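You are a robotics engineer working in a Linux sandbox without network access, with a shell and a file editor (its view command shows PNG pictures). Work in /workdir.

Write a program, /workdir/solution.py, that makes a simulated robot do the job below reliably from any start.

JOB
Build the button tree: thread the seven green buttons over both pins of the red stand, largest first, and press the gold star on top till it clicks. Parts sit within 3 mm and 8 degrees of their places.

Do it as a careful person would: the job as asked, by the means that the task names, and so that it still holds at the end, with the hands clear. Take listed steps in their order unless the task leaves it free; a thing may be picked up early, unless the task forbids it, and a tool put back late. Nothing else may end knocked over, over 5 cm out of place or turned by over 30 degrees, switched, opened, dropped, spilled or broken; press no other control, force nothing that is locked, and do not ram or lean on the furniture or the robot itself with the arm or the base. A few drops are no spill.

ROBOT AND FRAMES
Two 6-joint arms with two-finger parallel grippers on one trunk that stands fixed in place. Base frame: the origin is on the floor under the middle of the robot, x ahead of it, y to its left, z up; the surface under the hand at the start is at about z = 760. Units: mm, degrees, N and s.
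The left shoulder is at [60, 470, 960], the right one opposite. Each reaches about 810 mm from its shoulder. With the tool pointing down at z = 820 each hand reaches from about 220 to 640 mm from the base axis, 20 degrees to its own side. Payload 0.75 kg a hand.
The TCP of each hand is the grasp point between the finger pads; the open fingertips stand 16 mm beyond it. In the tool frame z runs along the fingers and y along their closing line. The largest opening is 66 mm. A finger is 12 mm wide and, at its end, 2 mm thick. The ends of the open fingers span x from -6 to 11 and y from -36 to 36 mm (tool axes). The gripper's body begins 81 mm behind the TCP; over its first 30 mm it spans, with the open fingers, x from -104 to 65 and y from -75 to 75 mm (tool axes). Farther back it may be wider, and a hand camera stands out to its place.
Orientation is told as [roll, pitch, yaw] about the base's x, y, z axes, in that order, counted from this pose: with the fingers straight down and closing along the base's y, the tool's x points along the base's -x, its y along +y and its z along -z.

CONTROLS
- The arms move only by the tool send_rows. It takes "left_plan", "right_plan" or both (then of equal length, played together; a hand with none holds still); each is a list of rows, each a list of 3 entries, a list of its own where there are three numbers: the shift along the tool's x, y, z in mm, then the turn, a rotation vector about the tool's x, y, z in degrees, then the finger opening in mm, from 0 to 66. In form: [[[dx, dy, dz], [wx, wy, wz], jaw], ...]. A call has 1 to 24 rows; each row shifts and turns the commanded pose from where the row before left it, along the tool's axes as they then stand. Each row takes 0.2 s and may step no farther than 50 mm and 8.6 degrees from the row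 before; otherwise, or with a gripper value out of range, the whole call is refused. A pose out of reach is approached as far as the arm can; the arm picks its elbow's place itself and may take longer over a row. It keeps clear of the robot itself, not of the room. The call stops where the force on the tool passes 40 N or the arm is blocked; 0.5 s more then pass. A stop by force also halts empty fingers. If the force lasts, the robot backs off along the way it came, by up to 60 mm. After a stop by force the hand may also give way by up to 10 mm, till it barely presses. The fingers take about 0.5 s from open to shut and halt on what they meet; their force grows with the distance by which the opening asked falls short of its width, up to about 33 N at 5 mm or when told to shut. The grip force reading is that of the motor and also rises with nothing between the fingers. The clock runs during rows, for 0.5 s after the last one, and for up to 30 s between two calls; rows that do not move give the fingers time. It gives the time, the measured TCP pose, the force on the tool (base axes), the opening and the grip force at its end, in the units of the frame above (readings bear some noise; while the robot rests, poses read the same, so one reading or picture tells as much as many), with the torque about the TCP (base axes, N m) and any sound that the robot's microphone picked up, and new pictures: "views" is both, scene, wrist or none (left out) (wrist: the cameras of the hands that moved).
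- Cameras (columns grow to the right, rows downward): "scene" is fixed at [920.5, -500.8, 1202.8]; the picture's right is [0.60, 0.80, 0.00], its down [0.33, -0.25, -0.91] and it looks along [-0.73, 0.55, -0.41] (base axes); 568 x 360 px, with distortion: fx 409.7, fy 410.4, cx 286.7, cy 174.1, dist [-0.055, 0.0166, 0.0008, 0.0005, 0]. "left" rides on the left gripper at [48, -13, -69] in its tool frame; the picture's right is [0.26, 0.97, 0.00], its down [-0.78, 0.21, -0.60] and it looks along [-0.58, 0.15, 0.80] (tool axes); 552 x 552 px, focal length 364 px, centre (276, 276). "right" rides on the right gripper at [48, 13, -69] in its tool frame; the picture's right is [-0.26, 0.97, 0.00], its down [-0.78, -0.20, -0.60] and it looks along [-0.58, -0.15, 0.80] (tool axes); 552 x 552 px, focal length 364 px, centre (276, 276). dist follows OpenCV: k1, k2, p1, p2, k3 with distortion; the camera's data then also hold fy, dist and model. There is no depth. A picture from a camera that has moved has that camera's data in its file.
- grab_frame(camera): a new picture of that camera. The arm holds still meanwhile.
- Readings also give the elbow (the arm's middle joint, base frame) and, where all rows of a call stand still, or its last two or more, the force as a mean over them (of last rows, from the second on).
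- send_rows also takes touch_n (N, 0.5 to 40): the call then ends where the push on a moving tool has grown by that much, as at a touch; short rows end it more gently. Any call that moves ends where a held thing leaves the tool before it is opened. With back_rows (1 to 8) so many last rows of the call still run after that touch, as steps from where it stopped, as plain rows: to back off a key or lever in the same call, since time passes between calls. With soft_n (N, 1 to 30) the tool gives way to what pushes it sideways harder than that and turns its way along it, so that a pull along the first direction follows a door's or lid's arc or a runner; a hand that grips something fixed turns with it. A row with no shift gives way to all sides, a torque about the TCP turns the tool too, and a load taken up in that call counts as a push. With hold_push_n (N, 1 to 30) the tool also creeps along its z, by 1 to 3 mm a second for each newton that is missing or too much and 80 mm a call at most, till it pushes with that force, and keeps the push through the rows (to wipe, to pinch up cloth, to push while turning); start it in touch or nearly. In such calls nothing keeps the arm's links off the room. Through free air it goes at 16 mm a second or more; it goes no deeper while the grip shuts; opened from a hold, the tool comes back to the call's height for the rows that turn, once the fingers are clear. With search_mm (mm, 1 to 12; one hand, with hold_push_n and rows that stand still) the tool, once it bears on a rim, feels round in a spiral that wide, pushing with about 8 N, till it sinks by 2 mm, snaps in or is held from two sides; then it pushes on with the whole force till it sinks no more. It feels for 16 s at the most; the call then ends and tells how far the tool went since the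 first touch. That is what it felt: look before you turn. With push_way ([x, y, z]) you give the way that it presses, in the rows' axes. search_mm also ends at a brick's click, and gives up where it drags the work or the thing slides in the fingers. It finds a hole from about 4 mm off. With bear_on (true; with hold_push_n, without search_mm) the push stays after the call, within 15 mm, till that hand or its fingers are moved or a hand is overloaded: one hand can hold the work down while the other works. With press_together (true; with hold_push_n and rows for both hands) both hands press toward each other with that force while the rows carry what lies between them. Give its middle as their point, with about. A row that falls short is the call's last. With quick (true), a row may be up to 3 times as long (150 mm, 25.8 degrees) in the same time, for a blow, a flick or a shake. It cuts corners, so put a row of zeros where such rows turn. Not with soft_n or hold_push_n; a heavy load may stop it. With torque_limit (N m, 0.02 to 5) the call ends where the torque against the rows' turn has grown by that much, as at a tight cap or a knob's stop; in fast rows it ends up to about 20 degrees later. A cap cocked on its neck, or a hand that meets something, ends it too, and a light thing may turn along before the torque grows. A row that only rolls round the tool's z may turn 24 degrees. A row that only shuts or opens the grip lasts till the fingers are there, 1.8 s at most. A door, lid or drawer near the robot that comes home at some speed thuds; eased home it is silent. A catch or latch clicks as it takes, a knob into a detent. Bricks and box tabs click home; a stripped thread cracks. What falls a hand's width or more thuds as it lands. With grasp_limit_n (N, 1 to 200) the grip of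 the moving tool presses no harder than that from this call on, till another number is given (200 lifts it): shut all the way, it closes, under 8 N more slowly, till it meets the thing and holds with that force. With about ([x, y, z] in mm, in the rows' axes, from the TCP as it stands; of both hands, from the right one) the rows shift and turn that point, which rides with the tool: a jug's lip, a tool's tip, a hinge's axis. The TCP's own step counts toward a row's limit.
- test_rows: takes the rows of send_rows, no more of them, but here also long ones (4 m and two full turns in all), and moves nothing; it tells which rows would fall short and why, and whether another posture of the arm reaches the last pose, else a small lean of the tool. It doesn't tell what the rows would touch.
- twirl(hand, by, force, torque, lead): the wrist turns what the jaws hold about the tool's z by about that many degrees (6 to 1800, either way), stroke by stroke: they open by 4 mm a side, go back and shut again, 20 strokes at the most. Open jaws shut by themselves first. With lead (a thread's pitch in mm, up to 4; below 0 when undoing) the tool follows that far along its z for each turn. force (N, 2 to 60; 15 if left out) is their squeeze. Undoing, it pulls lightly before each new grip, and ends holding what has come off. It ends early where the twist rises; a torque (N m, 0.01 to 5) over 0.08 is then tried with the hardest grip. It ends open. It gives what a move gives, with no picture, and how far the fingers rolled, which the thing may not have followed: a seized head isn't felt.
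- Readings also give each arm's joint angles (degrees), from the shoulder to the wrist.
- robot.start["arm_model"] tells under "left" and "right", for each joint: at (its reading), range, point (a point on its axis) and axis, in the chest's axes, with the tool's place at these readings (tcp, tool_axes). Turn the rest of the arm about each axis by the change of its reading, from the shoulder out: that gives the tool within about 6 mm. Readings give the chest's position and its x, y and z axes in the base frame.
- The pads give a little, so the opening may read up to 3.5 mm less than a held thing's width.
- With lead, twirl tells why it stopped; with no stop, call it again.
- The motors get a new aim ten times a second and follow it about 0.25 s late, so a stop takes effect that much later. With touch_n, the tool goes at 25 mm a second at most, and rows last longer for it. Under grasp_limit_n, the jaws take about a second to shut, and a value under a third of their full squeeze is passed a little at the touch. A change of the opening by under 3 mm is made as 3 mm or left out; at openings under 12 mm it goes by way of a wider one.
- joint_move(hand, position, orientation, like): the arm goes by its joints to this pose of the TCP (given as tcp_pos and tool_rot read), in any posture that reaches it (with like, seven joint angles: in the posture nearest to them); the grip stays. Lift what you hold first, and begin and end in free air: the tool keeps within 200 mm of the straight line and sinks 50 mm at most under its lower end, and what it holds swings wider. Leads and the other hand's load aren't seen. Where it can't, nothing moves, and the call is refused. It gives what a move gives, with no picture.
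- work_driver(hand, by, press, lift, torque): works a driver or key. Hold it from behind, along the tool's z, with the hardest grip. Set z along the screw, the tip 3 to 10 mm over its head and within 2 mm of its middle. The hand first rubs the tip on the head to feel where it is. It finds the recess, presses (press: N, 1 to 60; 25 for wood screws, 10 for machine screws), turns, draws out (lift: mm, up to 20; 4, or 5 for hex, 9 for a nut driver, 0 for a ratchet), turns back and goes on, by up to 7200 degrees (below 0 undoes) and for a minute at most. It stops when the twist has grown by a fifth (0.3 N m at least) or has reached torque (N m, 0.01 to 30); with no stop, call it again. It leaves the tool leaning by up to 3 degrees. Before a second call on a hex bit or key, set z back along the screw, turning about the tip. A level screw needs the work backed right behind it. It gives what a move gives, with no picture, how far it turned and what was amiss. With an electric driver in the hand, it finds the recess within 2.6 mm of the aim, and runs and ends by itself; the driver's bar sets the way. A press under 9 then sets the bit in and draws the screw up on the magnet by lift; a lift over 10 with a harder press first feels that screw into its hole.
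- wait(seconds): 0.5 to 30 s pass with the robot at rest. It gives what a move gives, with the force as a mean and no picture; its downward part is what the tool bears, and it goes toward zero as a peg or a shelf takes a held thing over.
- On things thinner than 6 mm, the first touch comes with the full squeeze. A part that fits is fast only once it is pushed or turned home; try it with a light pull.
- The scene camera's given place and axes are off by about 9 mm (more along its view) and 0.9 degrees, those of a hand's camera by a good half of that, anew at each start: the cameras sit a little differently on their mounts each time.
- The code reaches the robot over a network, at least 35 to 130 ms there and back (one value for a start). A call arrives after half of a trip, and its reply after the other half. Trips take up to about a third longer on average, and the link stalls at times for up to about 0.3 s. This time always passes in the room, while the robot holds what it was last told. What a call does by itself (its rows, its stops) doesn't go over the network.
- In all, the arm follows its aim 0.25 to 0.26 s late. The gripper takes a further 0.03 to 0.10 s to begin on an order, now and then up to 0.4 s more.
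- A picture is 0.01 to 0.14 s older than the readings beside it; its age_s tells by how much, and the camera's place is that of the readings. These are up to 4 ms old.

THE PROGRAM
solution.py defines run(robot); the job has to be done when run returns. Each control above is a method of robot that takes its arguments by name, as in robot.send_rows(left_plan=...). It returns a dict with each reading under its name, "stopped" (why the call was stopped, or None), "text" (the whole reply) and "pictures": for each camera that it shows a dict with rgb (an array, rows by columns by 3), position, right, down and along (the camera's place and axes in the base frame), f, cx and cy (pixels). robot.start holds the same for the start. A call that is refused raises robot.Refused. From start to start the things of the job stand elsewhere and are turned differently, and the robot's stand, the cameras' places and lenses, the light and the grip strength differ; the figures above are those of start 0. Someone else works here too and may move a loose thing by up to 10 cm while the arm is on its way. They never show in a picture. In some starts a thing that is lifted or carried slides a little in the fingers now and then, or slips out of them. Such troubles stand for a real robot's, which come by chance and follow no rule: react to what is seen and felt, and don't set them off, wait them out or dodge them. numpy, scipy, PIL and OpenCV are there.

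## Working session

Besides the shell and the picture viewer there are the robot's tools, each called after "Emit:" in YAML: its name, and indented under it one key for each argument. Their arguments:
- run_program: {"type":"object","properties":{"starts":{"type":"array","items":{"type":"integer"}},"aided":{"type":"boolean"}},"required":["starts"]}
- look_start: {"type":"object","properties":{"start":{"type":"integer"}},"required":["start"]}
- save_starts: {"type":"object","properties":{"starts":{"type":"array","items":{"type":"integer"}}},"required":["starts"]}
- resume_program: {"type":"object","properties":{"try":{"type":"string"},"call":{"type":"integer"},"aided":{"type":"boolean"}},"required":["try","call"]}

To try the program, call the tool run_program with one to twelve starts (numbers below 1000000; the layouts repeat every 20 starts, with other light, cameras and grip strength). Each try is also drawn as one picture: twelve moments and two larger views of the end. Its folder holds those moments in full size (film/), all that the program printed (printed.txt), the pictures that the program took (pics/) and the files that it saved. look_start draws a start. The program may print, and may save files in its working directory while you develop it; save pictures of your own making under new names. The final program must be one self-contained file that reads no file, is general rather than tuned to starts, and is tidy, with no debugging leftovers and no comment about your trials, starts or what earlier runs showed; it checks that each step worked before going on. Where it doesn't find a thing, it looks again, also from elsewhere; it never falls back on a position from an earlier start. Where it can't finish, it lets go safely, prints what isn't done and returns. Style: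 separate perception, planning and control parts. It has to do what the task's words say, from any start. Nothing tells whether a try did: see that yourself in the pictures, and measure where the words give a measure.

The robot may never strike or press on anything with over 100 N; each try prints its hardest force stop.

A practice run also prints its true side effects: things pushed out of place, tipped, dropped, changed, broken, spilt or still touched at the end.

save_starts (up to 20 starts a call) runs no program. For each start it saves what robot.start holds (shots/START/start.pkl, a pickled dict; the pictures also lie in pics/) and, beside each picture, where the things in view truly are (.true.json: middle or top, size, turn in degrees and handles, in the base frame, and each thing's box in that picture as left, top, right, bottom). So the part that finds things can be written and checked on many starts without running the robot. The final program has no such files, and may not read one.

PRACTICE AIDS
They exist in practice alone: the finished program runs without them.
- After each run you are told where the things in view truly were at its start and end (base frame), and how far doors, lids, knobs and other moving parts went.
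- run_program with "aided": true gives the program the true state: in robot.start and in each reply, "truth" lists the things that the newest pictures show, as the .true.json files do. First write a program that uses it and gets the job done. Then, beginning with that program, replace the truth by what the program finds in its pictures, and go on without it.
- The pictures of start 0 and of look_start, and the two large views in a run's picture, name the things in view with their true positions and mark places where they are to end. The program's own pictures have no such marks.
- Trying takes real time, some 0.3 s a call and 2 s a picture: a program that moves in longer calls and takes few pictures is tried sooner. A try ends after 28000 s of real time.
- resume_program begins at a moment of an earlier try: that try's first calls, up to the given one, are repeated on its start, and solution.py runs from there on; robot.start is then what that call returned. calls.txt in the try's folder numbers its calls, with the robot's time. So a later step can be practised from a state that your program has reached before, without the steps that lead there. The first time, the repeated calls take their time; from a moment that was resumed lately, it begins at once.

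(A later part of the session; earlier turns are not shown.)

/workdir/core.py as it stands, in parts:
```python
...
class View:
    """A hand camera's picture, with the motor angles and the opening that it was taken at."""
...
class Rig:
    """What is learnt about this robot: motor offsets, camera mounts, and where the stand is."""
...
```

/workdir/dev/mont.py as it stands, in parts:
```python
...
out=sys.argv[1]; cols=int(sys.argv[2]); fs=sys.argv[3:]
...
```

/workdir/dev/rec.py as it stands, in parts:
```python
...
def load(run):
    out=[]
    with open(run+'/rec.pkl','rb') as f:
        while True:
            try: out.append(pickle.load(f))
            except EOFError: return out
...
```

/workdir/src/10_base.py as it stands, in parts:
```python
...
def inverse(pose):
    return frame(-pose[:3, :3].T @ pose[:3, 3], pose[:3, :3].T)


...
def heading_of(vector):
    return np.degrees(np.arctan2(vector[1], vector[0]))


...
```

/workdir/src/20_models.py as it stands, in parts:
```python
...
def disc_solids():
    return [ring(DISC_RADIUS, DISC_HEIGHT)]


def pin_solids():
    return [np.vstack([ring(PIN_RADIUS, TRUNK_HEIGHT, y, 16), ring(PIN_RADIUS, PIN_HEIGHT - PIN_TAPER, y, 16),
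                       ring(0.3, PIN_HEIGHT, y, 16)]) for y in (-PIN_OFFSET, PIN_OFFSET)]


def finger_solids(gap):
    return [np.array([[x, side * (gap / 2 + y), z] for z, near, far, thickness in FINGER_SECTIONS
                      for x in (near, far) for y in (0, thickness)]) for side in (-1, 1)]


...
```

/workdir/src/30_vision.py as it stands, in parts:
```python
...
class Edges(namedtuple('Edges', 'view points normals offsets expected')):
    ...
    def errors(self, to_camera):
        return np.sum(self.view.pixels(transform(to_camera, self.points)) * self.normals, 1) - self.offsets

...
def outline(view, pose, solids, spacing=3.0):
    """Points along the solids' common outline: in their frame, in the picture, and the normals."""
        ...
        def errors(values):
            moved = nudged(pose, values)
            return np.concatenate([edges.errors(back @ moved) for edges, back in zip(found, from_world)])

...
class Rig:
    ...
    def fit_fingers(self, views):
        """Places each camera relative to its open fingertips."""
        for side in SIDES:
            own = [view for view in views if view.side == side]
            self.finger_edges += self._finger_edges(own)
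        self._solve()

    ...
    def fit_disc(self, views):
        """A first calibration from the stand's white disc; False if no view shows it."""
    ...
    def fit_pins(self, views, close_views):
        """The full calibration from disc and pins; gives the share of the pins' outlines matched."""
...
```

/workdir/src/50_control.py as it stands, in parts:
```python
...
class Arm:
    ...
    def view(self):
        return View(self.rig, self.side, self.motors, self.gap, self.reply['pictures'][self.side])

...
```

```bash
cd /workdir; cat src/30_vision.py src/50_control.py; cat dev/x1.py dev/build.sh dev/rec.py
```

```text
# ---------------------------------------------------------------- perception

def greenness(rgb):
    red, green, blue = np.moveaxis(rgb, -1, 0)
    return np.clip(((green - np.maximum(red, blue)) / (red + green + blue + 30) - 0.02) / 0.06, 0, 1)


def goldness(rgb):
    red, green, blue = np.moveaxis(rgb, -1, 0)
    warm = np.clip((red - green) / 8 + 1, 0, 1)
    return warm * np.clip(((np.minimum(red, green) - blue) / (red + green + blue + 30) - 0.11) / 0.13, 0, 1)


def redness(rgb):
    red, green, blue = np.moveaxis(rgb, -1, 0)
    return np.clip(((red - 2 * green + blue) / (red + green + blue + 30) - 0.03) / 0.10, 0, 1)


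def whiteness(rgb):
    return np.clip((rgb.min(-1) / (rgb.max(-1) + 10) - 0.55) / 0.15, 0, 1)


def darkness(rgb):
    return np.clip((5.0 - np.log(rgb.max(-1) + 1)) / 0.9, 0, 1)


class View:
    """A hand camera's picture, with the motor angles and the opening that it was taken at."""

    def __init__(self, rig, side, motors, gap, picture):
        self.rig, self.side, self.motors, self.gap = rig, side, motors, gap
        self.rgb = cv2.GaussianBlur(picture['rgb'].astype(np.float32), (0, 0), 0.6)
        self.focal = picture['f']
        self.centre = np.array([picture['cx'], picture['cy']]) - 0.5

    @property
    def tool(self):
        return self.rig.tool(self.side, self.motors)

    @property
    def camera(self):
        return self.tool @ self.rig.mounts[self.side]

    def pixels(self, points):
        """Where points given in the camera's frame appear."""
        return self.focal * points[..., :2] / np.maximum(points[..., 2:], 1.0) + self.centre

    def project(self, pose, points):
        return self.pixels(transform(inverse(self.camera) @ pose, points))

    def colours(self, pixels):
        pixels = pixels.astype(np.float32)
        return cv2.remap(self.rgb, pixels[..., 0], pixels[..., 1], cv2.INTER_LINEAR)

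    def on_level(self, pixel, z):
        """The point at height z that a pixel looks at, or None for a pixel near the horizon."""
        camera = self.camera
        ray = camera[:3, :3] @ np.r_[(pixel - self.centre) / self.focal, 1]
        return camera[:3, 3] + ray * (z - camera[2, 3]) / ray[2] if ray[2] < -0.25 else None

    def mask(self, bodies, margin=0):
        """The pixels covered by bodies, a list of (pose, solids)."""
        image = np.zeros(self.rgb.shape[:2], np.uint8)
        for pose, solids in bodies:
            to_camera = inverse(self.camera) @ pose
            for solid in solids:
                points = transform(to_camera, solid)
                if points[:, 2].min() > 2:
                    hull = cv2.convexHull(np.clip(self.pixels(points), -9000, 9000).astype(np.float32))
                    cv2.fillConvexPoly(image, np.round(hull * 16).astype(np.int32), 1, shift=4)
        if margin:
            image = cv2.dilate(image, cv2.getStructuringElement(cv2.MORPH_ELLIPSE, (2 * margin + 1,) * 2))
        return image

    def hidden(self, bodies=(), margin=4):
        """The pixels at the picture's border or behind the fingers or the given bodies."""
        image = self.mask([(self.tool, finger_solids(self.gap)), *bodies], margin)
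        image[:4] = image[-4:] = image[:, :4] = image[:, -4:] = 1
        return image


def covered(mask, pixels):
    columns, rows = np.clip(np.round(pixels), 0, np.array(mask.shape[::-1]) - 1).astype(int).T
    return mask[rows, columns] > 0


class Edges(namedtuple('Edges', 'view points normals offsets expected')):
    """Model points on an outline, each with the line in the picture that it was found on."""

    def errors(self, to_camera):
        return np.sum(self.view.pixels(transform(to_camera, self.points)) * self.normals, 1) - self.offsets

    def support(self, pose, within=1.0):
        """The share of the expected outline that was found where the pose puts it."""
        errors = self.errors(inverse(self.view.camera) @ pose)
        return np.sum(np.abs(errors) < within) / max(self.expected, 1)


def outline(view, pose, solids, spacing=3.0):
    """Points along the solids' common outline: in their frame, in the picture, and the normals."""
    to_camera = inverse(view.camera) @ pose
    found = []
    for solid in solids:
        seen = transform(to_camera, solid)
        pixels = view.pixels(seen)
        hull = cv2.convexHull(pixels.astype(np.float32), clockwise=False, returnPoints=False).ravel()
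        ahead = np.roll(hull, -1)
        sides = pixels[ahead] - pixels[hull]
        lengths = np.linalg.norm(sides, axis=1) + 1e-9
        ends = np.cumsum(lengths)
        marks = np.arange(spacing / 2, min(ends[-1], 4000), spacing)
        k = np.searchsorted(ends, marks)
        share = 1 - (ends[k] - marks) / lengths[k]
        share = (share * seen[hull[k], 2] / (share * seen[hull[k], 2] + (1 - share) * seen[ahead[k], 2]))[:, None]
        found.append((solid[hull[k]] * (1 - share) + solid[ahead[k]] * share,
                      np.c_[sides[k, 1], -sides[k, 0]] / lengths[k, None]))
    points, normals = (np.vstack(column) for column in zip(*found))
    pixels = view.pixels(transform(to_camera, points))
    if len(solids) > 1:
        outer = ~covered(view.mask([(pose, solids)]), pixels + 2.5 * normals)
        return points[outer], pixels[outer], normals[outer]
    return points, pixels, normals


def find_edges(view, pose, solids, colour, reach, hidden, wanted=None):
    """Searches across the expected outline for where the body's colour ends."""
    points, pixels, normals = outline(view, pose, solids)
    visible = ~covered(hidden, pixels)
    if wanted is not None:
        visible &= wanted(points)
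    points, pixels, normals = points[visible], pixels[visible], normals[visible]
    if not len(points):
        return Edges(view, points, normals, np.zeros(0), 0)
    steps = np.arange(-reach - 6, reach + 6.01, 0.5)
    profiles = view.colours(pixels[:, None] + steps[:, None] * normals[:, None])
    sums = np.cumsum(colour(profiles), axis=1)
    places = np.arange(12, len(steps) - 12)
    drop = (sums[:, places - 1] - sums[:, places - 6] - sums[:, places + 5] + sums[:, places]) / 5
    best = np.argmax(drop * (1 - 0.3 * (steps[places] / reach) ** 2), axis=1)
    rows, coarse = np.arange(len(points))[:, None], places[best]
    strong = drop[rows[:, 0], best] > 0.25
    place = coarse
    for _ in range(2):
        window = profiles[rows, place[:, None] + np.arange(-6, 7)]
        window = window - 0.5 * window.mean(-1, keepdims=True)
        inside, outside = window[:, :3].mean(1), window[:, -3:].mean(1)
        contrast = inside - outside
        share = np.einsum('nkc,nc->nk', window[:, 2:-2] - outside[:, None], contrast)
        share = np.clip(share / (np.sum(contrast ** 2, 1, keepdims=True) + 1e-6), 0, 1)
        exact = place - 4.5 + share.sum(1)
        place = np.clip(np.round(exact).astype(int), coarse - 4, coarse + 4)
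    along = steps[0] + 0.5 * exact
    good = strong & (np.linalg.norm(contrast, axis=1) > 12) & ~covered(hidden, pixels + along[:, None] * normals)
    offsets = np.sum(pixels * normals, 1) + along
    return Edges(view, points[good], normals[good], offsets[good], len(points))


def fit_body(views, pose, solids, colour, spread, reaches=(10, 5, 3), masks=None, wanted=None):
    """Moves a body onto its outline in the views; gives its pose and the edges found."""
    masks = masks or [view.hidden() for view in views]
    from_world = [inverse(view.camera) for view in views]
    step = np.zeros(6)
    for reach in reaches:
        found = [find_edges(view, nudged(pose, step), solids, colour, reach, mask, wanted)
                 for view, mask in zip(views, masks)]

        def errors(values):
            moved = nudged(pose, values)
            return np.concatenate([edges.errors(back @ moved) for edges, back in zip(found, from_world)])

        step = robust_fit(errors, step, spread, rounds=3)
    return nudged(pose, step), found


def not_red(rgb):
    return 1 - redness(rgb)


def near_tip(points):
    return points[:, 2] > -8


def on_bare_pin(height):
    return lambda points: points[:, 2] > height + 4


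def spot_stand(view):
    """The stand's pose by its white disc in a red rim, or None."""
    pitch = 2.0
    grid = np.stack(np.meshgrid(np.arange(200, 750, pitch), np.arange(-450, 450, pitch), indexing='ij'), -1)
    foot = TABLE_Z + BOARD_THICKNESS
    plane = view.colours(view.project(np.eye(4), np.dstack([grid, np.full(grid.shape[:2], foot + DISC_HEIGHT)])))
    radii = pitch * np.hypot(*np.mgrid[-18:19, -18:19])
    rim, inner = np.abs(radii - DISC_RADIUS - 2) < 2.5, np.abs(radii - 0.7 * DISC_RADIUS) < 5
    score = (cv2.filter2D(redness(plane), -1, rim / rim.sum())
             * cv2.filter2D(whiteness(plane) * plane.any(-1), -1, inner / inner.sum()))
    best = np.unravel_index(np.argmax(score), score.shape)
    if score[best] < 0.12:
        return None
    pose, (edges,) = fit_body([view], frame([*grid[best], foot]), disc_solids(), not_red,
                              [10, 10, 10, 3, 3, 0.01], reaches=(6, 4, 3))
    return (pose, edges) if edges.support(pose) > 0.6 and len(edges.points) > 30 else None


class Rig:
    """What is learnt about this robot: motor offsets, camera mounts, and where the stand is."""

    ARM_SPREAD = [1.5, 1.0, 1.0, 2.5, 2.0, 2.5, 4, 4, 4, 0.5, 0.5, 0.5]
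    STAND_SPREAD = [30, 30, 2, 5]

    def __init__(self, start):
        self.chains = {side: Chain(start, side) for side in SIDES}
        self.given_mounts = {}
        for side in SIDES:
            picture = start['pictures'][side]
            axes = rotation(rotation_vector(np.c_[picture['right'], picture['down'], picture['along']]))
            self.given_mounts[side] = inverse(self.chains[side].tool) @ frame(picture['position'], axes)
        self.offsets = {side: np.zeros(6) for side in SIDES}
        self.mounts = dict(self.given_mounts)
        self.values = np.zeros(28)
        self.first_guess = self.stand = None
        self.stand_edges, self.finger_edges = [], []

    def tool(self, side, motors):
        return self.chains[side].pose(motors + self.offsets[side])

    def _adopt(self, values):
        self.values = values
        if self.first_guess is not None:
            self.stand = nudged(self.first_guess, np.r_[values[:3], 0, 0, values[3]])
        for side, part in zip(SIDES, values[4:].reshape(2, 12)):
            self.offsets[side] = part[:6]
            self.mounts[side] = nudged(self.given_mounts[side], part[6:])

    def _errors(self, values):
        self._adopt(values)
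        return np.concatenate(
            [edges.errors(inverse(edges.view.camera) @ self.stand) for edges in self.stand_edges]
            + [edges.errors(inverse(self.mounts[edges.view.side])) for edges in self.finger_edges])

    def _solve(self, rounds=4):
        self._adopt(robust_fit(self._errors, self.values, self.STAND_SPREAD + 2 * self.ARM_SPREAD, rounds))

    def fit_fingers(self, views):
        """Places each camera relative to its open fingertips."""
        for side in SIDES:
            own = [view for view in views if view.side == side]
            self.finger_edges += self._finger_edges(own)
        self._solve()

    @staticmethod
    def _finger_edges(views):
        """The fingers stay put while the background changes, so the views are merged."""
        merged = View.__new__(View)
        vars(merged).update(vars(views[0]), rgb=np.percentile([view.rgb for view in views], 75, axis=0)
                            .astype(np.float32))
        solids, free = finger_solids(merged.gap), np.zeros(merged.rgb.shape[:2], np.uint8)
        points, _, normals = (part[near_tip(outline(merged, merged.tool, solids)[0])]
                              for part in outline(merged, merged.tool, solids))
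        dark = darkness(merged.rgb)

        def contrast(shift):
            pixels = merged.project(merged.tool, points + shift)
            inside, outside = (cv2.remap(dark, *np.float32(pixels + way * normals).T[:, None], cv2.INTER_LINEAR)
                               for way in (-5, 5))
            return np.mean(inside - outside)

        shift = max(itertools.product(np.arange(-12, 12.1, 1.5), np.arange(-12, 12.1, 1.5), (-9, -6, -3, 0, 3, 6, 9)),
                    key=contrast)
        _, edges = fit_body([merged], merged.tool @ frame(shift), solids, darkness, [5, 5, 5, 0.5, 0.5, 0.5],
                            reaches=(8, 4, 3), masks=[free], wanted=near_tip)
        return edges

    def fit_disc(self, views):
        """A first calibration from the stand's white disc; False if no view shows it."""
        spotted = [found for found in map(spot_stand, views) if found]
        if not spotted:
            return False
        middle = np.median([pose[:3, 3] for pose, _ in spotted], axis=0)
        spotted = [(pose, edges) for pose, edges in spotted if np.linalg.norm((pose[:3, 3] - middle)[:2]) < 60]
        if self.first_guess is None:
            self.first_guess = frame([*middle[:2], TABLE_Z + BOARD_THICKNESS])
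        self.stand_edges = [edges for _, edges in spotted]
        self._solve(rounds=8)
        return bool(spotted)

    def fit_pins(self, views, close_views):
        """The full calibration from disc and pins; gives the share of the pins' outlines matched."""
        axis = np.array([[0, y, z] for y in (-PIN_OFFSET, PIN_OFFSET)
                         for z in np.arange(TRUNK_HEIGHT + 5, PIN_HEIGHT - 4, 2)])

        def gold_along_pins(angle):
            return sum(goldness(view.colours(view.project(spun(self.stand, angle), axis)[None])).mean()
                       for view in close_views)

        self.first_guess = spun(self.first_guess, max(np.arange(-88, 90, 4), key=gold_along_pins))
        self._adopt(self.values)
        for reach in (7, 4, 2.5):
            discs = [find_edges(view, self.stand, disc_solids(), not_red, reach, view.hidden()) for view in views]
            pins = [find_edges(view, self.stand, pin_solids(), goldness, reach, view.hidden(),
                               on_bare_pin(TRUNK_HEIGHT)) for view in close_views]
            self.stand_edges = [edges for edges in discs + pins if len(edges.points) > max(12, 0.4 * edges.expected)]
            self._solve()
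        return np.median([edges.support(self.stand) for edges in pins])


# ------------------------------------------------------------------- control

class Arm:
    """Moves one arm in true poses, making up for the joints' sag and friction."""

    FRICTION = np.array([0.33, 0.72, 0.33, 0.0, 0.0, 0.25])    # half the dead band of each joint
    SHOULDER, WRIST = 1, [3, 4]

    def __init__(self, robot, rig, side):
        self.robot, self.rig, self.side, self.chain = robot, rig, side, rig.chains[side]
        self.sounds = []
        self._read(robot.start)
        self.command = self.motors.copy()
        self.sag, self.way = np.zeros(6), np.zeros(6)
        self.jaw = self.gap

    def _read(self, reply):
        """Merges the joint and tool readings into finer motor angles than either gives."""
        self.reply = reply
        angles = np.array(reply[self.side + '_joint angles'], float)[self.chain.used]
        roll, pitch, yaw = reply[self.side + '_tool_rot']
        axes = rotation([0, 0, yaw]) @ rotation([0, pitch, 0]) @ rotation([roll, 0, 0]) @ TOOL_DOWN
        pose, slopes = self.chain.jacobian(angles)
        weights = np.repeat([1 / 0.1, 1 / 0.04], 3)
        error = difference(frame(reply[self.side + '_tcp_pos'], axes), pose)
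        self.motors = angles + np.linalg.lstsq(np.vstack([slopes * weights[:, None], np.eye(6) / 0.035]),
                                               np.r_[error * weights, np.zeros(6)], rcond=None)[0]
        self.gap = float(reply[self.side + '_finger_gap'])
        self.force = np.array(reply[self.side + '_force'], float)

    @property
    def angles(self):
        return self.motors + self.rig.offsets[self.side]

    @property
    def pose(self):
        return self.chain.pose(self.angles)

    def view(self):
        return View(self.rig, self.side, self.motors, self.gap, self.reply['pictures'][self.side])

    def _send(self, commands, rest=0, look=False, **options):
        """Plays motor commands, one to a row, then rests."""
        rows, pose = [], self.chain.pose(self.command)
        for command in commands:
            goal = self.chain.pose(command)
            step = inverse(pose) @ goal
            count = int(max(np.linalg.norm(step[:3, 3]) / 48, np.linalg.norm(rotation_vector(step[:3, :3])) / 8.4)) + 1
            whole, start = difference(goal, pose), pose
            for k in range(count):
                goal = nudged(start, whole * (k + 1) / count)
                step, pose = inverse(pose) @ goal, goal
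                rows.append([step[:3, 3].tolist(), rotation_vector(step[:3, :3]).tolist(), self.jaw])
            self.command = command
        rows += [[[0, 0, 0], [0, 0, 0], self.jaw]] * rest
        while rows:
            batch, rows = rows[:24], rows[24:]
            pictures = {'views': 'wrist'} if look and not rows else {}
            self._read(self.robot.send_rows(**{self.side + '_plan': batch}, **pictures, **options))
            if self.reply['stopped'] or 'out of reach' in self.reply['text']:
                self.command = self.motors + self.sag
                raise Setback(f"the {self.side} arm was stopped: {self.reply['stopped'] or 'out of reach'}")

    def follow(self, path, look=False, rest=1, learn=True):
        """Runs through true joint angles, leading each joint by its lag."""
        commands, last, before = [], self.motors, self.motors
        for angles in path:
            motors = angles - self.rig.offsets[self.side]
            moving = np.abs(motors - last) > 0.06
            self.way = np.where(moving, np.sign(motors - last), self.way)
            last = np.where(moving, motors, last)
            commands.append(motors + self.sag + self.way * self.FRICTION)
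        self._send(commands, rest, look)
        if learn:
            lag = self.command - self.motors - self.way * self.FRICTION
            driven = np.abs(last - before) > 0.15
            self.sag = np.where(driven, self.sag + 0.7 * np.clip(lag - self.sag, -1.5, 1.5), self.sag)

    def line(self, goal, step=25.0, **options):
        """A straight move, for short ways that are known to be free."""
        start, seed, path = self.pose, self.angles, []
        whole = difference(goal, start)
        count = int(max(np.linalg.norm(whole[:3]) / step, np.linalg.norm(whole[3:]) / 6)) + 1
        for k in range(count):
            seed = self.chain.angles(nudged(start, whole * (k + 1) / count), seed)
            if seed is None:
                raise Setback(f'a pose is out of the {self.side} arm\'s reach')
            path.append(seed)
        self.follow(path, **options)

    def settle(self, goal, within=1.5, tries=3):
        for _ in range(tries):
            if np.linalg.norm(difference(goal, self.pose)[:3]) < within:
                break
            self.line(goal)

    def look(self):
        self._send([], rest=1, look=True)
        return self.view()

    def grip(self, opening, rest=3, look=False):
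        self.jaw = float(np.clip(opening, 0, FULL_GAP))
        self._send([], rest, look)

    def _dipped(self, angles, point, height):
        """The angles after the shoulder alone has brought a point of the tool to a height."""
        angles = angles.copy()
        for _ in range(3):
            pose, points, axes = self.chain.solve_forward(angles)
            place = transform(pose, point)
            rate = np.radians(np.cross(axes[self.SHOULDER], place - points[self.SHOULDER]))[2]
            angles[self.SHOULDER] += (height - place[2]) / rate
        return angles

    def landing(self, angles, point, height):
        return transform(self.chain.pose(self._dipped(angles, point, height)), point)

    def dip(self, point, height, learn=True):
        """Raises or lowers by the shoulder alone: the other joints stay stuck and don't wander."""
        change = self._dipped(self.angles, point, height)[self.SHOULDER] - self.angles[self.SHOULDER]
        joint, before = self.SHOULDER, self.motors[self.SHOULDER]
        self.way[joint] = np.sign(change)
        lead = self.way[joint] * self.FRICTION[joint]
        command = self.command.copy()
        command[joint] = before + change + self.sag[joint] + lead
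        count = int(abs(change) / 0.4) + 1
        self._send(np.linspace(self.command, command, count + 1)[1:], rest=1)
        if learn:
            self.sag[joint] += 0.7 * (self.command[joint] - self.motors[joint] - lead - self.sag[joint])

    def aim(self, point, goal, within=0.35, tries=8):
        """Trims the wrist till a dip would bring a point of the tool onto the goal; gives the miss.

        The wrist's joints stick and then jump, so each is first drawn back and then sent
        to its angle, which it reaches alike each time.
        """
        for attempt in range(tries + 1):
            miss = (goal - self.landing(self.angles, point, goal[2]))[:2]
            if np.linalg.norm(miss) < within or attempt == tries:
                break
            place = transform(self.pose, point)
            slopes = np.array([(goal - self.landing(self.angles + 0.1 * np.eye(6)[k], point, goal[2]))[:2] - miss
                               for k in self.WRIST]).T / -0.1
            change = np.linalg.solve(slopes.T @ slopes + 0.01 * np.eye(2), slopes.T @ miss)
            away, back, trimmed = self.command.copy(), self.command.copy(), []
            for k, turn, lever in zip(self.WRIST, np.clip(change, -2, 2), np.linalg.norm(slopes, axis=0)):
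                if abs(turn) * lever > 0.5 * within:
                    rise = transform(self.chain.pose(self.angles + np.eye(6)[k]), point)[2] - place[2]
                    back[k] = self.motors[k] + turn + self.sag[k]
                    away[k] = back[k] + np.copysign(1.0, rise)
                    trimmed.append(k)
            self._send([away, away, back], rest=1)
            self.sag[trimmed] += 0.7 * (self.command - self.motors - self.sag)[trimmed]
        return np.linalg.norm(miss)


class Setback(Exception):
    """A step didn't work out; the job takes stock and tries again."""


def run(robot):
    import sys; sys.path.insert(0,'/workdir/dev'); import rec,pickle
    robot=rec.Recorder(robot)
    T={t['name']:t for t in robot.start['truth']}
    S=np.array(T['tree stand']['centre']); S[2]=915
    rig=Rig(robot.start); arms={s:Arm(robot,rig,s) for s in SIDES}; views=[]
    def park(a): a.line(frame([300,430*SIDES[a.side],1000],tool_axes(0,0)),step=45)
    for a in arms.values(): park(a)
    for side,sg in SIDES.items():
        a=arms[side]
        for x,y,t in ((260,300,0),(400,330,0),(440,300,20),(400,110,20),(360,110,0),(260,100,0)):
            a.line(frame([x,y*sg,1020],tool_axes(0,t)),step=45,look=True); views.append(('survey',a.view()))
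        park(a)
    side='right' if S[1]<=0 else 'left'; sg=SIDES[side]; a=arms[side]
    a.line(frame([380,S[1]+sg*100,1000],tool_axes(-sg*30,25)),step=45)
    for psi,t,back,up in ((30,25,60,75),(-10,25,40,45),(20,15,25,45),(55,25,35,40),(25,40,70,35),(5,35,55,35),(45,20,25,50),(30,25,30,35)):
        R=tool_axes(-sg*psi,t); d=rotation([0,0,-sg*psi])@[1,0,0]
        g=frame(S-back*d+up*UP,R)
        if a.chain.slack(g)<20: print('skip',psi,t); continue
        a.line(g,look=True); views.append(('close',a.view()))
    pickle.dump([(k,v.side,v.motors,v.gap,v.rgb,v.focal,v.centre) for k,v in views],open('views.pkl','wb'))
    rng=np.random.default_rng(0); pt=np.array([6,0,16.])
    for k in range(10):
        R=tool_axes(-sg*rng.uniform(5,50),25); goal=S+[0,0,25]+rng.normal(size=3)*3
        g=frame(goal-R@pt,R)
        a.line(shifted(g,[0,0,22]+rng.normal(size=3)*[10,10,0]))
        n0=robot.n; h=shifted(g,[0,0,12]); a.line(h); e0=difference(h,a.pose)[:3]; a.settle(h); e1=difference(h,a.pose)[:3]
        a.dip(pt,goal[2]+5); z1=transform(a.pose,pt)[2]-goal[2]; n1=robot.n
        m=a.aim(pt,goal); n2=robot.n; z2=transform(a.pose,pt)[2]-goal[2]
        a.dip(pt,goal[2]); e2=transform(a.pose,pt)-goal
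        a.dip(pt,goal[2]-8); e3=a.landing(a.angles,pt,goal[2])-goal
        print(np.round(e0,1),np.round(e1,1),n1-n0,'z %.1f %.1f'%(z1,z2),'aim',n2-n1,round(m,2),np.round(e2,2),np.round(e3,2)[:2],np.round(a.sag,2))
    r=robot.test_rows(**{side+'_plan':[[[300,0,100],[0,0,0],66]]}); print(r)
#!/bin/bash
# build.sh [devfile]: concatenates the sources; with a dev file, appends it (its run() overrides)
cd /workdir; cat src/*.py > core.py
if [ -n "$1" ]; then cat core.py "$1" > solution.py; else cp core.py solution.py; fi
python3 -m py_compile solution.py
import pickle,cv2,numpy as np,time
class Recorder:
    def __init__(s,robot):
        s.r=robot; s.start=robot.start; s.Refused=robot.Refused; s.f=open('rec.pkl','wb'); pickle.dump(('start',{},robot.start),s.f); s.n=0
    def __getattr__(s,name):
        def call(**k):
            s.n+=1
            try: r=getattr(s.r,name)(**k)
            except s.Refused as e:
                pickle.dump((name,k,str(e)),s.f); s.f.flush(); raise
            pickle.dump((name,k,r),s.f); s.f.flush(); return r
        return call
def load(run):
    out=[]
    with open(run+'/rec.pkl','rb') as f:
        while True:
            try: out.append(pickle.load(f))
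            except EOFError: return out
class End(BaseException): pass
class Replayer:
    class Refused(Exception): pass
    def __init__(s,run): s.log=load(run); s.start=s.log[0][2]; s.n=0
    def __getattr__(s,name):
        def call(**k):
            s.n+=1
            if s.n>=len(s.log): raise End()
            n,kk,r=s.log[s.n]
            if n!=name or set(kk)!=set(k): print('DIVERGED at',s.n,n,name,set(kk),set(k)); raise End()
            if isinstance(r,str): raise s.Refused(r)
            return r
        return call
```

```bash
cd /workdir; cat dev/mont.py dev/zoom.py; cat > dev/t1.py <<'E'
import sys,pickle,time; sys.path[:0]=['/workdir','/workdir/dev']
from core import *; import rec
def loadviews(run):
    log=rec.load(run); start=log[0][2]; rig=Rig(start); out=[]
    for k,side,motors,gap,rgb,f,c in pickle.load(open(run+'/views.pkl','rb')):
        v=View.__new__(View); v.rig,v.side,v.motors,v.gap,v.rgb,v.focal,v.centre=rig,side,motors,gap,rgb,f,c; out.append((k,v))
    return start,rig,out
if __name__=='__main__':
    start,rig,V=loadviews(sys.argv[1])
    ims=[cv2.resize(v.rgb.astype(np.uint8),(368,368),interpolation=cv2.INTER_AREA) for k,v in V]
    while len(ims)%5: ims.append(ims[0]*0)
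    cv2.imwrite('dev/m.png',np.vstack([np.hstack(ims[i:i+5]) for i in range(0,len(ims),5)])[...,::-1])
    print(start['truth'][:3])
E
python3 dev/t1.py runs/006_start0; tail -1 runs/006_start0/printed.txt | cut -c1-600
```

```text
import sys,cv2,numpy as np
out=sys.argv[1]; cols=int(sys.argv[2]); fs=sys.argv[3:]
T=[]
for f in fs:
    im=cv2.imread(f)
    if im.shape[0]!=552:
        c=np.zeros((552,552,3),np.uint8); h=min(552,im.shape[0]); c[:h]=im[:h,:552]; im=c
    cv2.putText(im,f.split('/')[-1],(4,16),0,0.55,(0,255,255),1); T.append(im)
while len(T)%cols: T.append(np.zeros_like(T[0]))
cv2.imwrite(out,np.vstack([np.hstack(T[i:i+cols]) for i in range(0,len(T),cols)]))
import sys,cv2,numpy as np
# zoom.py out file x y half [file x y half ...]
a=sys.argv[2:]; T=[]
for i in range(0,len(a),4):
    im=cv2.imread(a[i]); x,y,h=map(int,a[i+1:i+4])
    im=cv2.copyMakeBorder(im,h,h,h,h,cv2.BORDER_CONSTANT)
    T.append(cv2.resize(im[y:y+2*h,x:x+2*h],(500,500),interpolation=cv2.INTER_CUBIC))
while len(T)%3 and len(T)>3: T.append(np.zeros_like(T[0]))
cv2.imwrite(sys.argv[1],np.vstack([np.hstack(T[i:i+3]) for i in range(0,len(T),3)]))
[{'name': 'jumbo button', 'centre': [423.0, 32.0, 774.0], 'size': [58.0, 58.0, 10.0], 'yaw': -89.0, 'tilt': 0, 'foot_top_z': [769.0, 779.0]}, {'name': 'jumbo button', 'centre': [544.0, -188.0, 771.0], 'size': [52.0, 52.0, 10.0], 'yaw': 97.0, 'tilt': 13, 'foot_top_z': [759.0, 782.0]}, {'name': 'jumbo button', 'centre': [350.0, -37.0, 774.0], 'size': [46.0, 46.0, 10.0], 'yaw': 111.0, 'tilt': 0, 'foot_top_z': [769.0, 779.0]}]
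{'stopped': None, 'text': 'every row is in reach', 'every row is in reach': '', 'truth': [{'name': 'jumbo button', 'centre': [423.0, 32.0, 774.0], 'size': [58.0, 58.0, 10.0], 'yaw': -89.0, 'tilt': 0, 'foot_top_z': [769.0, 779.0]}, {'name': 'jumbo button', 'centre': [544.0, -188.0, 771.0], 'size': [52.0, 52.0, 10.0], 'yaw': 97.0, 'tilt': 13, 'foot_top_z': [759.0, 782.0]}, {'name': 'jumbo button', 'centre': [350.0, -37.0, 774.0], 'size': [46.0, 46.0, 10.0], 'yaw': 111.0, 'tilt': 0, 'foot_top_z': [769.0, 779.0]}, {'name': 'jumbo button', 'centre': [375.0, -306.0, 774.0], 'size': [40.0, 40.0, 10.0
```

View /workdir/dev/m.png

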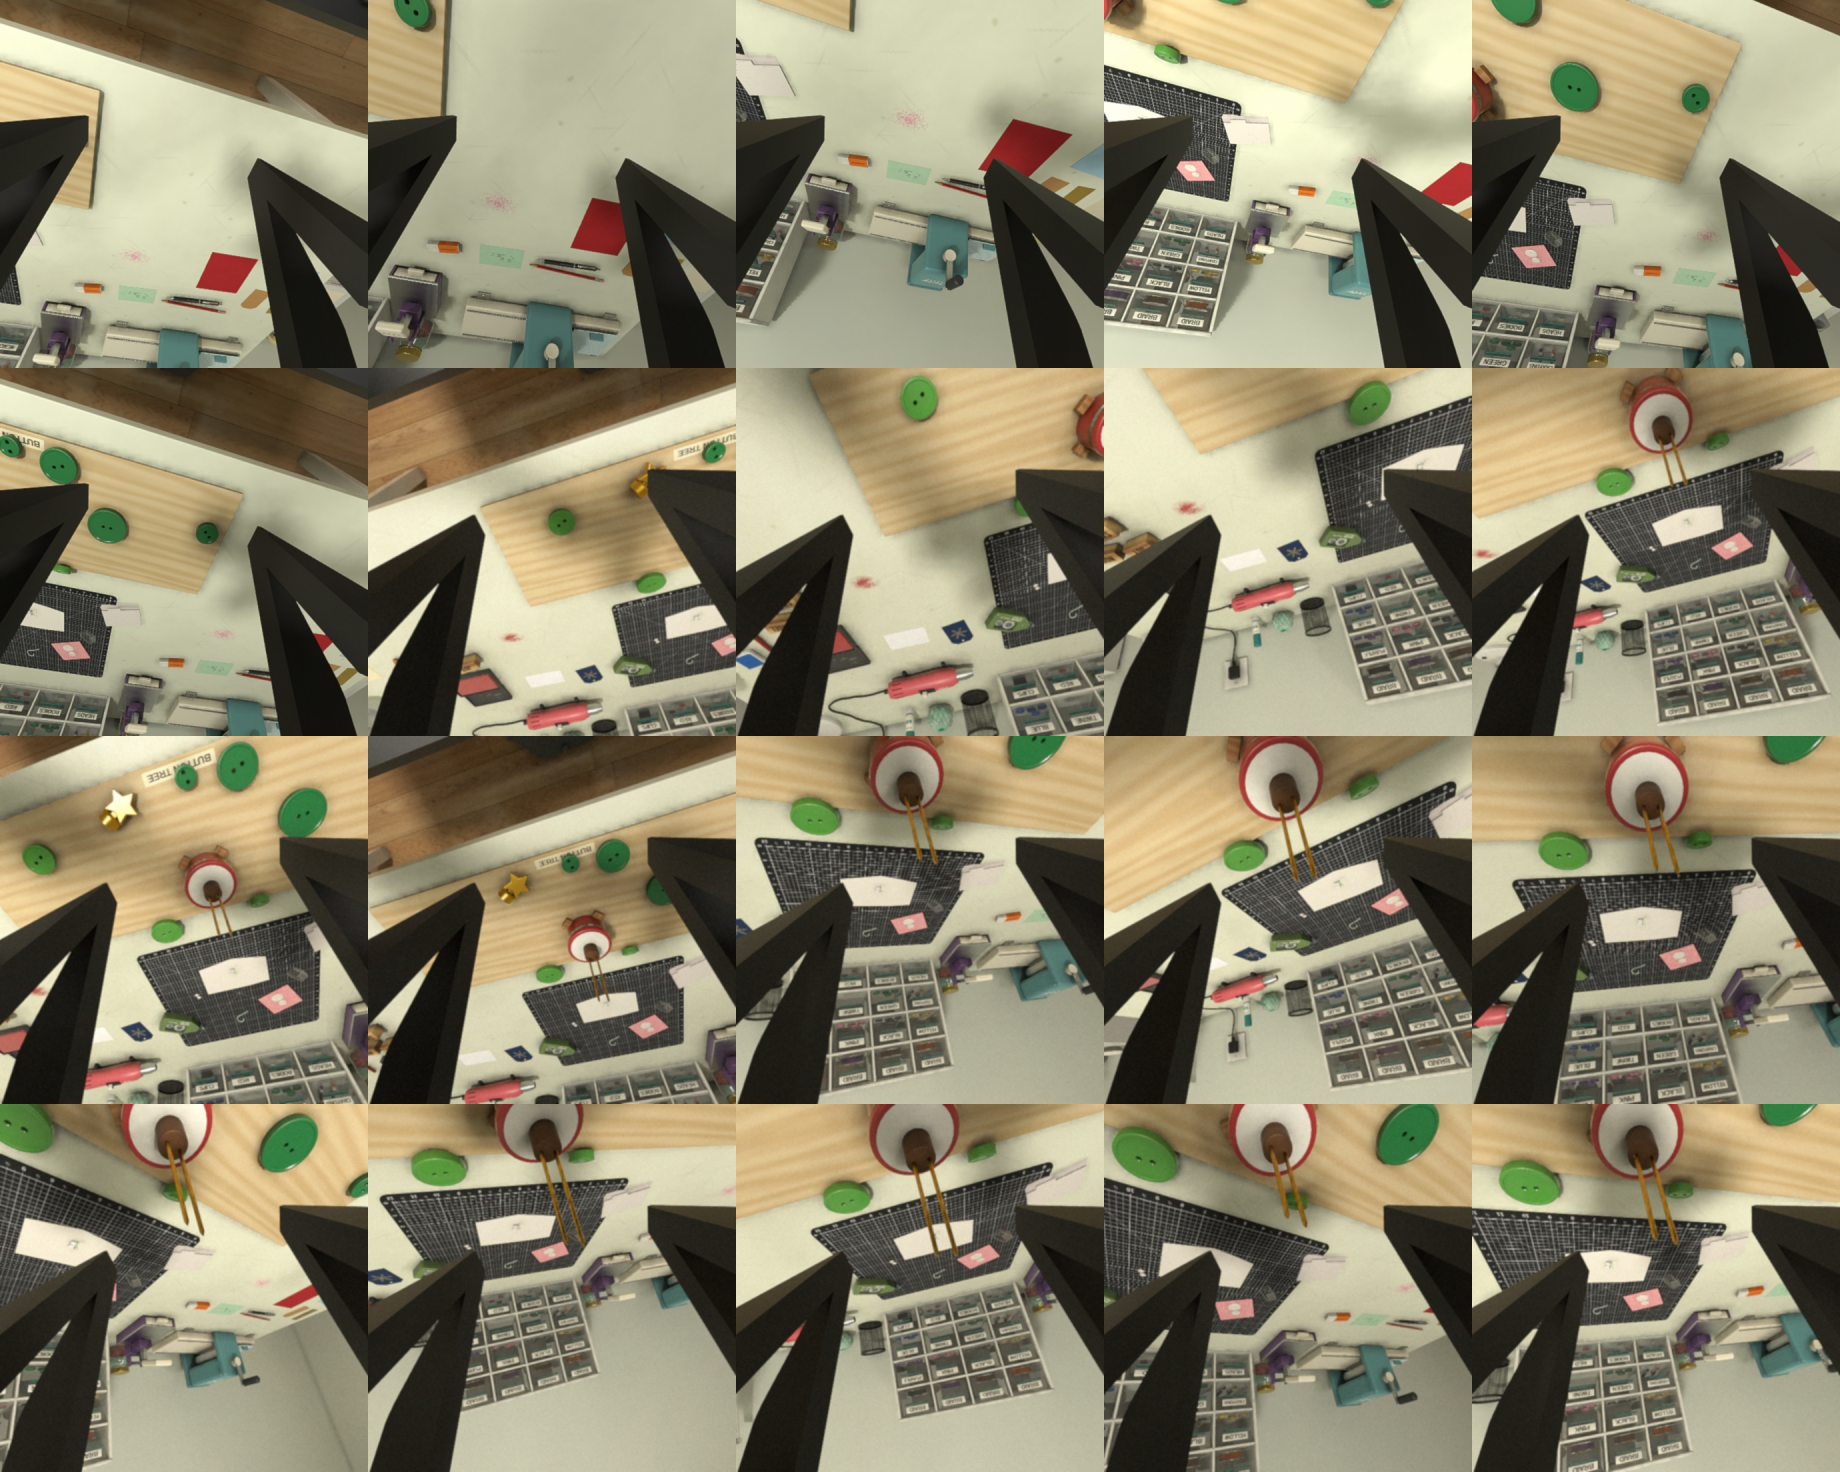

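```bash
cd /workdir; cat > dev/t2.py <<'E'
from t1 import *
np.set_printoptions(precision=2,suppress=True,linewidth=160)
def draw(v,edges_list,bodies,scale=2,box=None):
    im=cv2.resize(np.clip(v.rgb,0,255).astype(np.uint8),None,fx=scale,fy=scale,interpolation=cv2.INTER_CUBIC)
    for pose,solids in bodies:
        _,px,_=outline(v,pose,solids)
        for p in px: cv2.circle(im,tuple(np.round((p+0.5)*scale-0.5).astype(int)),1,(0,255,255),-1)
    return im
if __name__=='__main__':
  for run in sys.argv[1:]:
    start,rig,V=loadviews(run)
    views=[v for k,v in V]; close=[v for k,v in V if k=='close']; survey=[v for k,v in V if k=='survey']
    t=time.time(); rig.fit_fingers(survey); print('fingers',time.time()-t,[len(e.points) for e in rig.finger_edges],[np.std(e.errors(inverse(rig.mounts[e.view.side]))) for e in rig.finger_edges]); print(rig.values[4:].reshape(2,12))
    t=time.time(); print(rig.fit_disc(survey),time.time()-t,len(rig.stand_edges)); print(rig.stand[:3,3]); print(rig.values[4:].reshape(2,12))
    t=time.time(); print(rig.fit_disc(views),time.time()-t,len(rig.stand_edges)); print(rig.stand[:3,3]); print(rig.values[4:].reshape(2,12))
    t=time.time(); print(rig.fit_pins(views,close),time.time()-t); print(rig.stand[:3,3],heading_of(rig.stand[:3,0])); print(rig.values[4:].reshape(2,12))
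    print([ (len(e.points),round(float(np.mean(e.errors(inverse(e.view.camera)@rig.stand))),2),round(float(np.std(e.errors(inverse(e.view.camera)@rig.stand))),2)) for e in rig.stand_edges])
    print([t for t in start['truth'] if 'stand' in t['name']])
    ims=[draw(v,[],[(rig.stand,disc_solids()),(rig.stand,pin_solids()),(v.tool,finger_solids(v.gap))],scale=1.6) for v in [close[2],close[-1],survey[0],survey[-1]]]
    cv2.imwrite('dev/m.png',np.vstack([np.hstack(ims[:2]),np.hstack(ims[2:])])[...,::-1])
E
cd dev; cd ..; PYTHONPATH=dev python3 dev/t2.py runs/006_start0
```

```text
Traceback (most recent call last):
  File "/workdir/dev/t2.py", line 1, in <module>
    from t1 import *
  File "/workdir/dev/t1.py", line 2, in <module>
    from core import *; import rec
    ^^^^^^^^^^^^^^^^^^
  File "/workdir/core.py", line 13, in <module>
    import cv2
ModuleNotFoundError: No module named 'cv2'
```

View /workdir/dev/m.png

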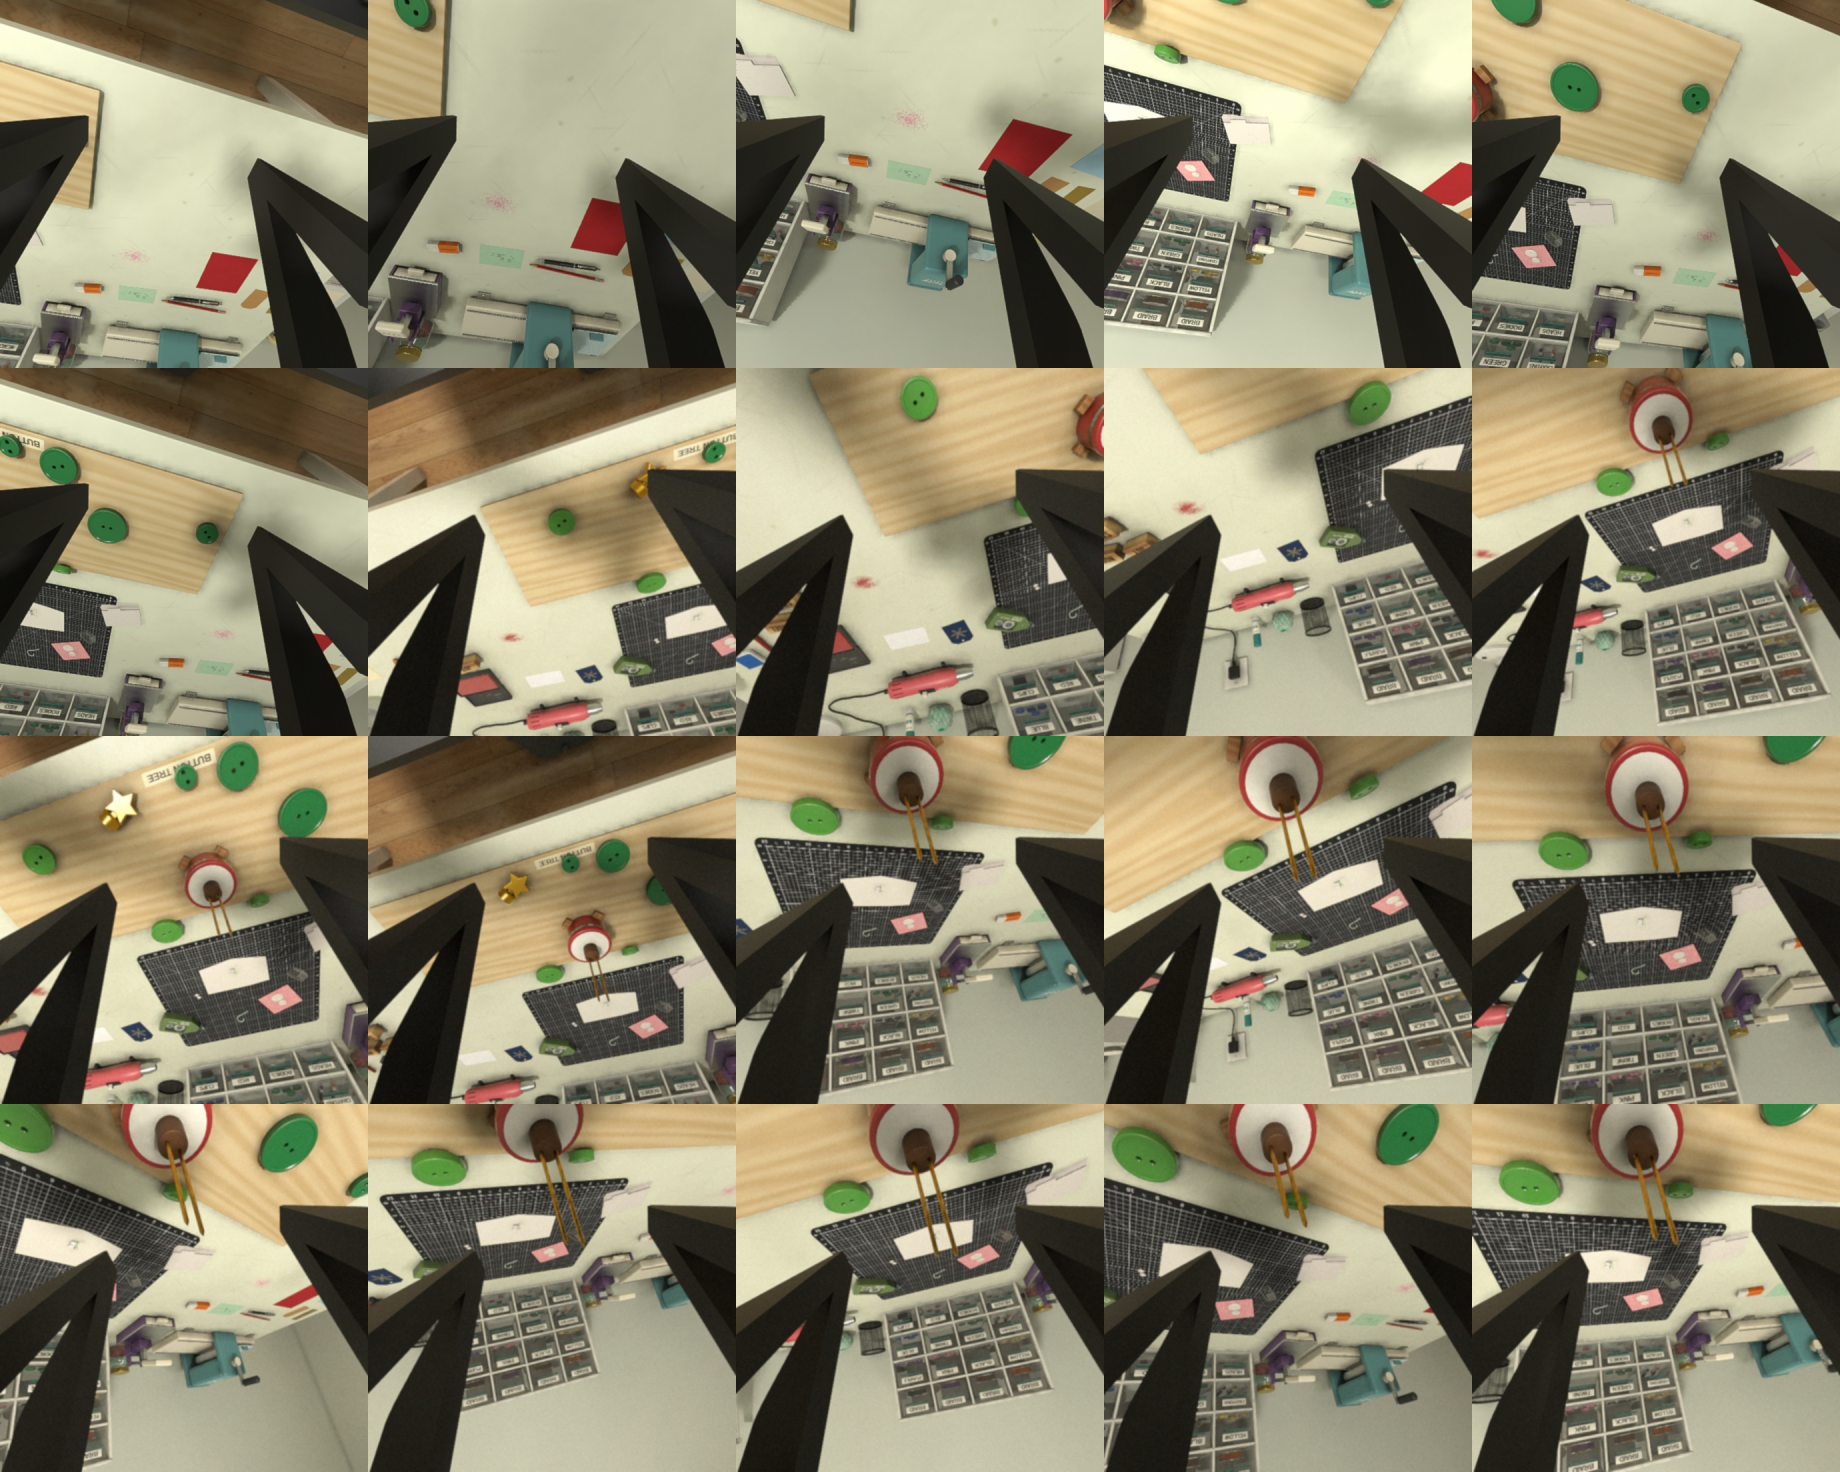

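```bash
cd /workdir; python3 dev/t2.py runs/006_start0
```

```text
fingers 2.0016098022460938 [136, 137] [np.float64(1.1887606966339799), np.float64(1.1209184462391375)]
[[ 0.    0.    0.    0.    0.    0.   -1.87  3.64 -1.02 -0.03  1.73 -0.35]
 [ 0.    0.    0.    0.    0.    0.   -6.1  -2.89 -1.16  0.32  1.33  0.67]]
True 0.8928961753845215 3
[ 461.12 -104.3   767.52]
[[ 0.    0.    0.    0.    0.    0.   -2.8   2.64 -0.63 -0.4   2.24 -0.65]
 [-0.3  -2.71  3.36  2.12 -2.1   0.24 -6.09 -2.89 -0.84  0.19  1.23  0.69]]
True 1.7293455600738525 11
[463.74 -92.9  765.32]
[[ 0.    0.    0.    0.    0.    0.   -2.81  2.62 -0.58 -0.41  2.23 -0.65]
 [-0.42  0.06 -0.23  3.24 -0.48  0.8  -4.15 -4.55 -1.4  -0.56  0.09  0.3 ]]
0.880050505050505 1.728868007659912
[464.66 -94.21 765.1 ] 1.341454471080343
[[ 0.    0.    0.    0.    0.    0.   -2.68  2.77 -0.57 -0.35  2.15 -0.61]
 [-0.57  0.03 -0.14  3.22 -0.54  0.82 -4.17 -4.6  -1.3  -0.56  0.11  0.28]]
[(85, 0.09, 0.12), (64, 0.12, 0.13), (44, 0.18, 0.28), (97, -0.0, 0.32), (113, 0.04, 0.23), (112, 0.02, 0.3), (75, 0.01, 0.45), (65, 0.08, 0.33), (85, -0.06, 0.78), (85, -0.07, 0.15), (88, -0.12, 0.21), (132, 0.15, 0.61), (156, 0.36, 0.7), (132, 0.5, 0.64), (167, 0.42, 0.59), (188, 0.23, 0.58), (190, 0.35, 0.65), (144, 0.38, 0.65), (171, 0.32, 0.68)]
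[{'name': 'tree stand', 'centre': [465.0, -100.0, 842.0], 'size': [68.0, 68.0, 146.0], 'yaw': -90.0, 'tilt': 0, 'foot_top_z': [769.0, 915.0]}]
```

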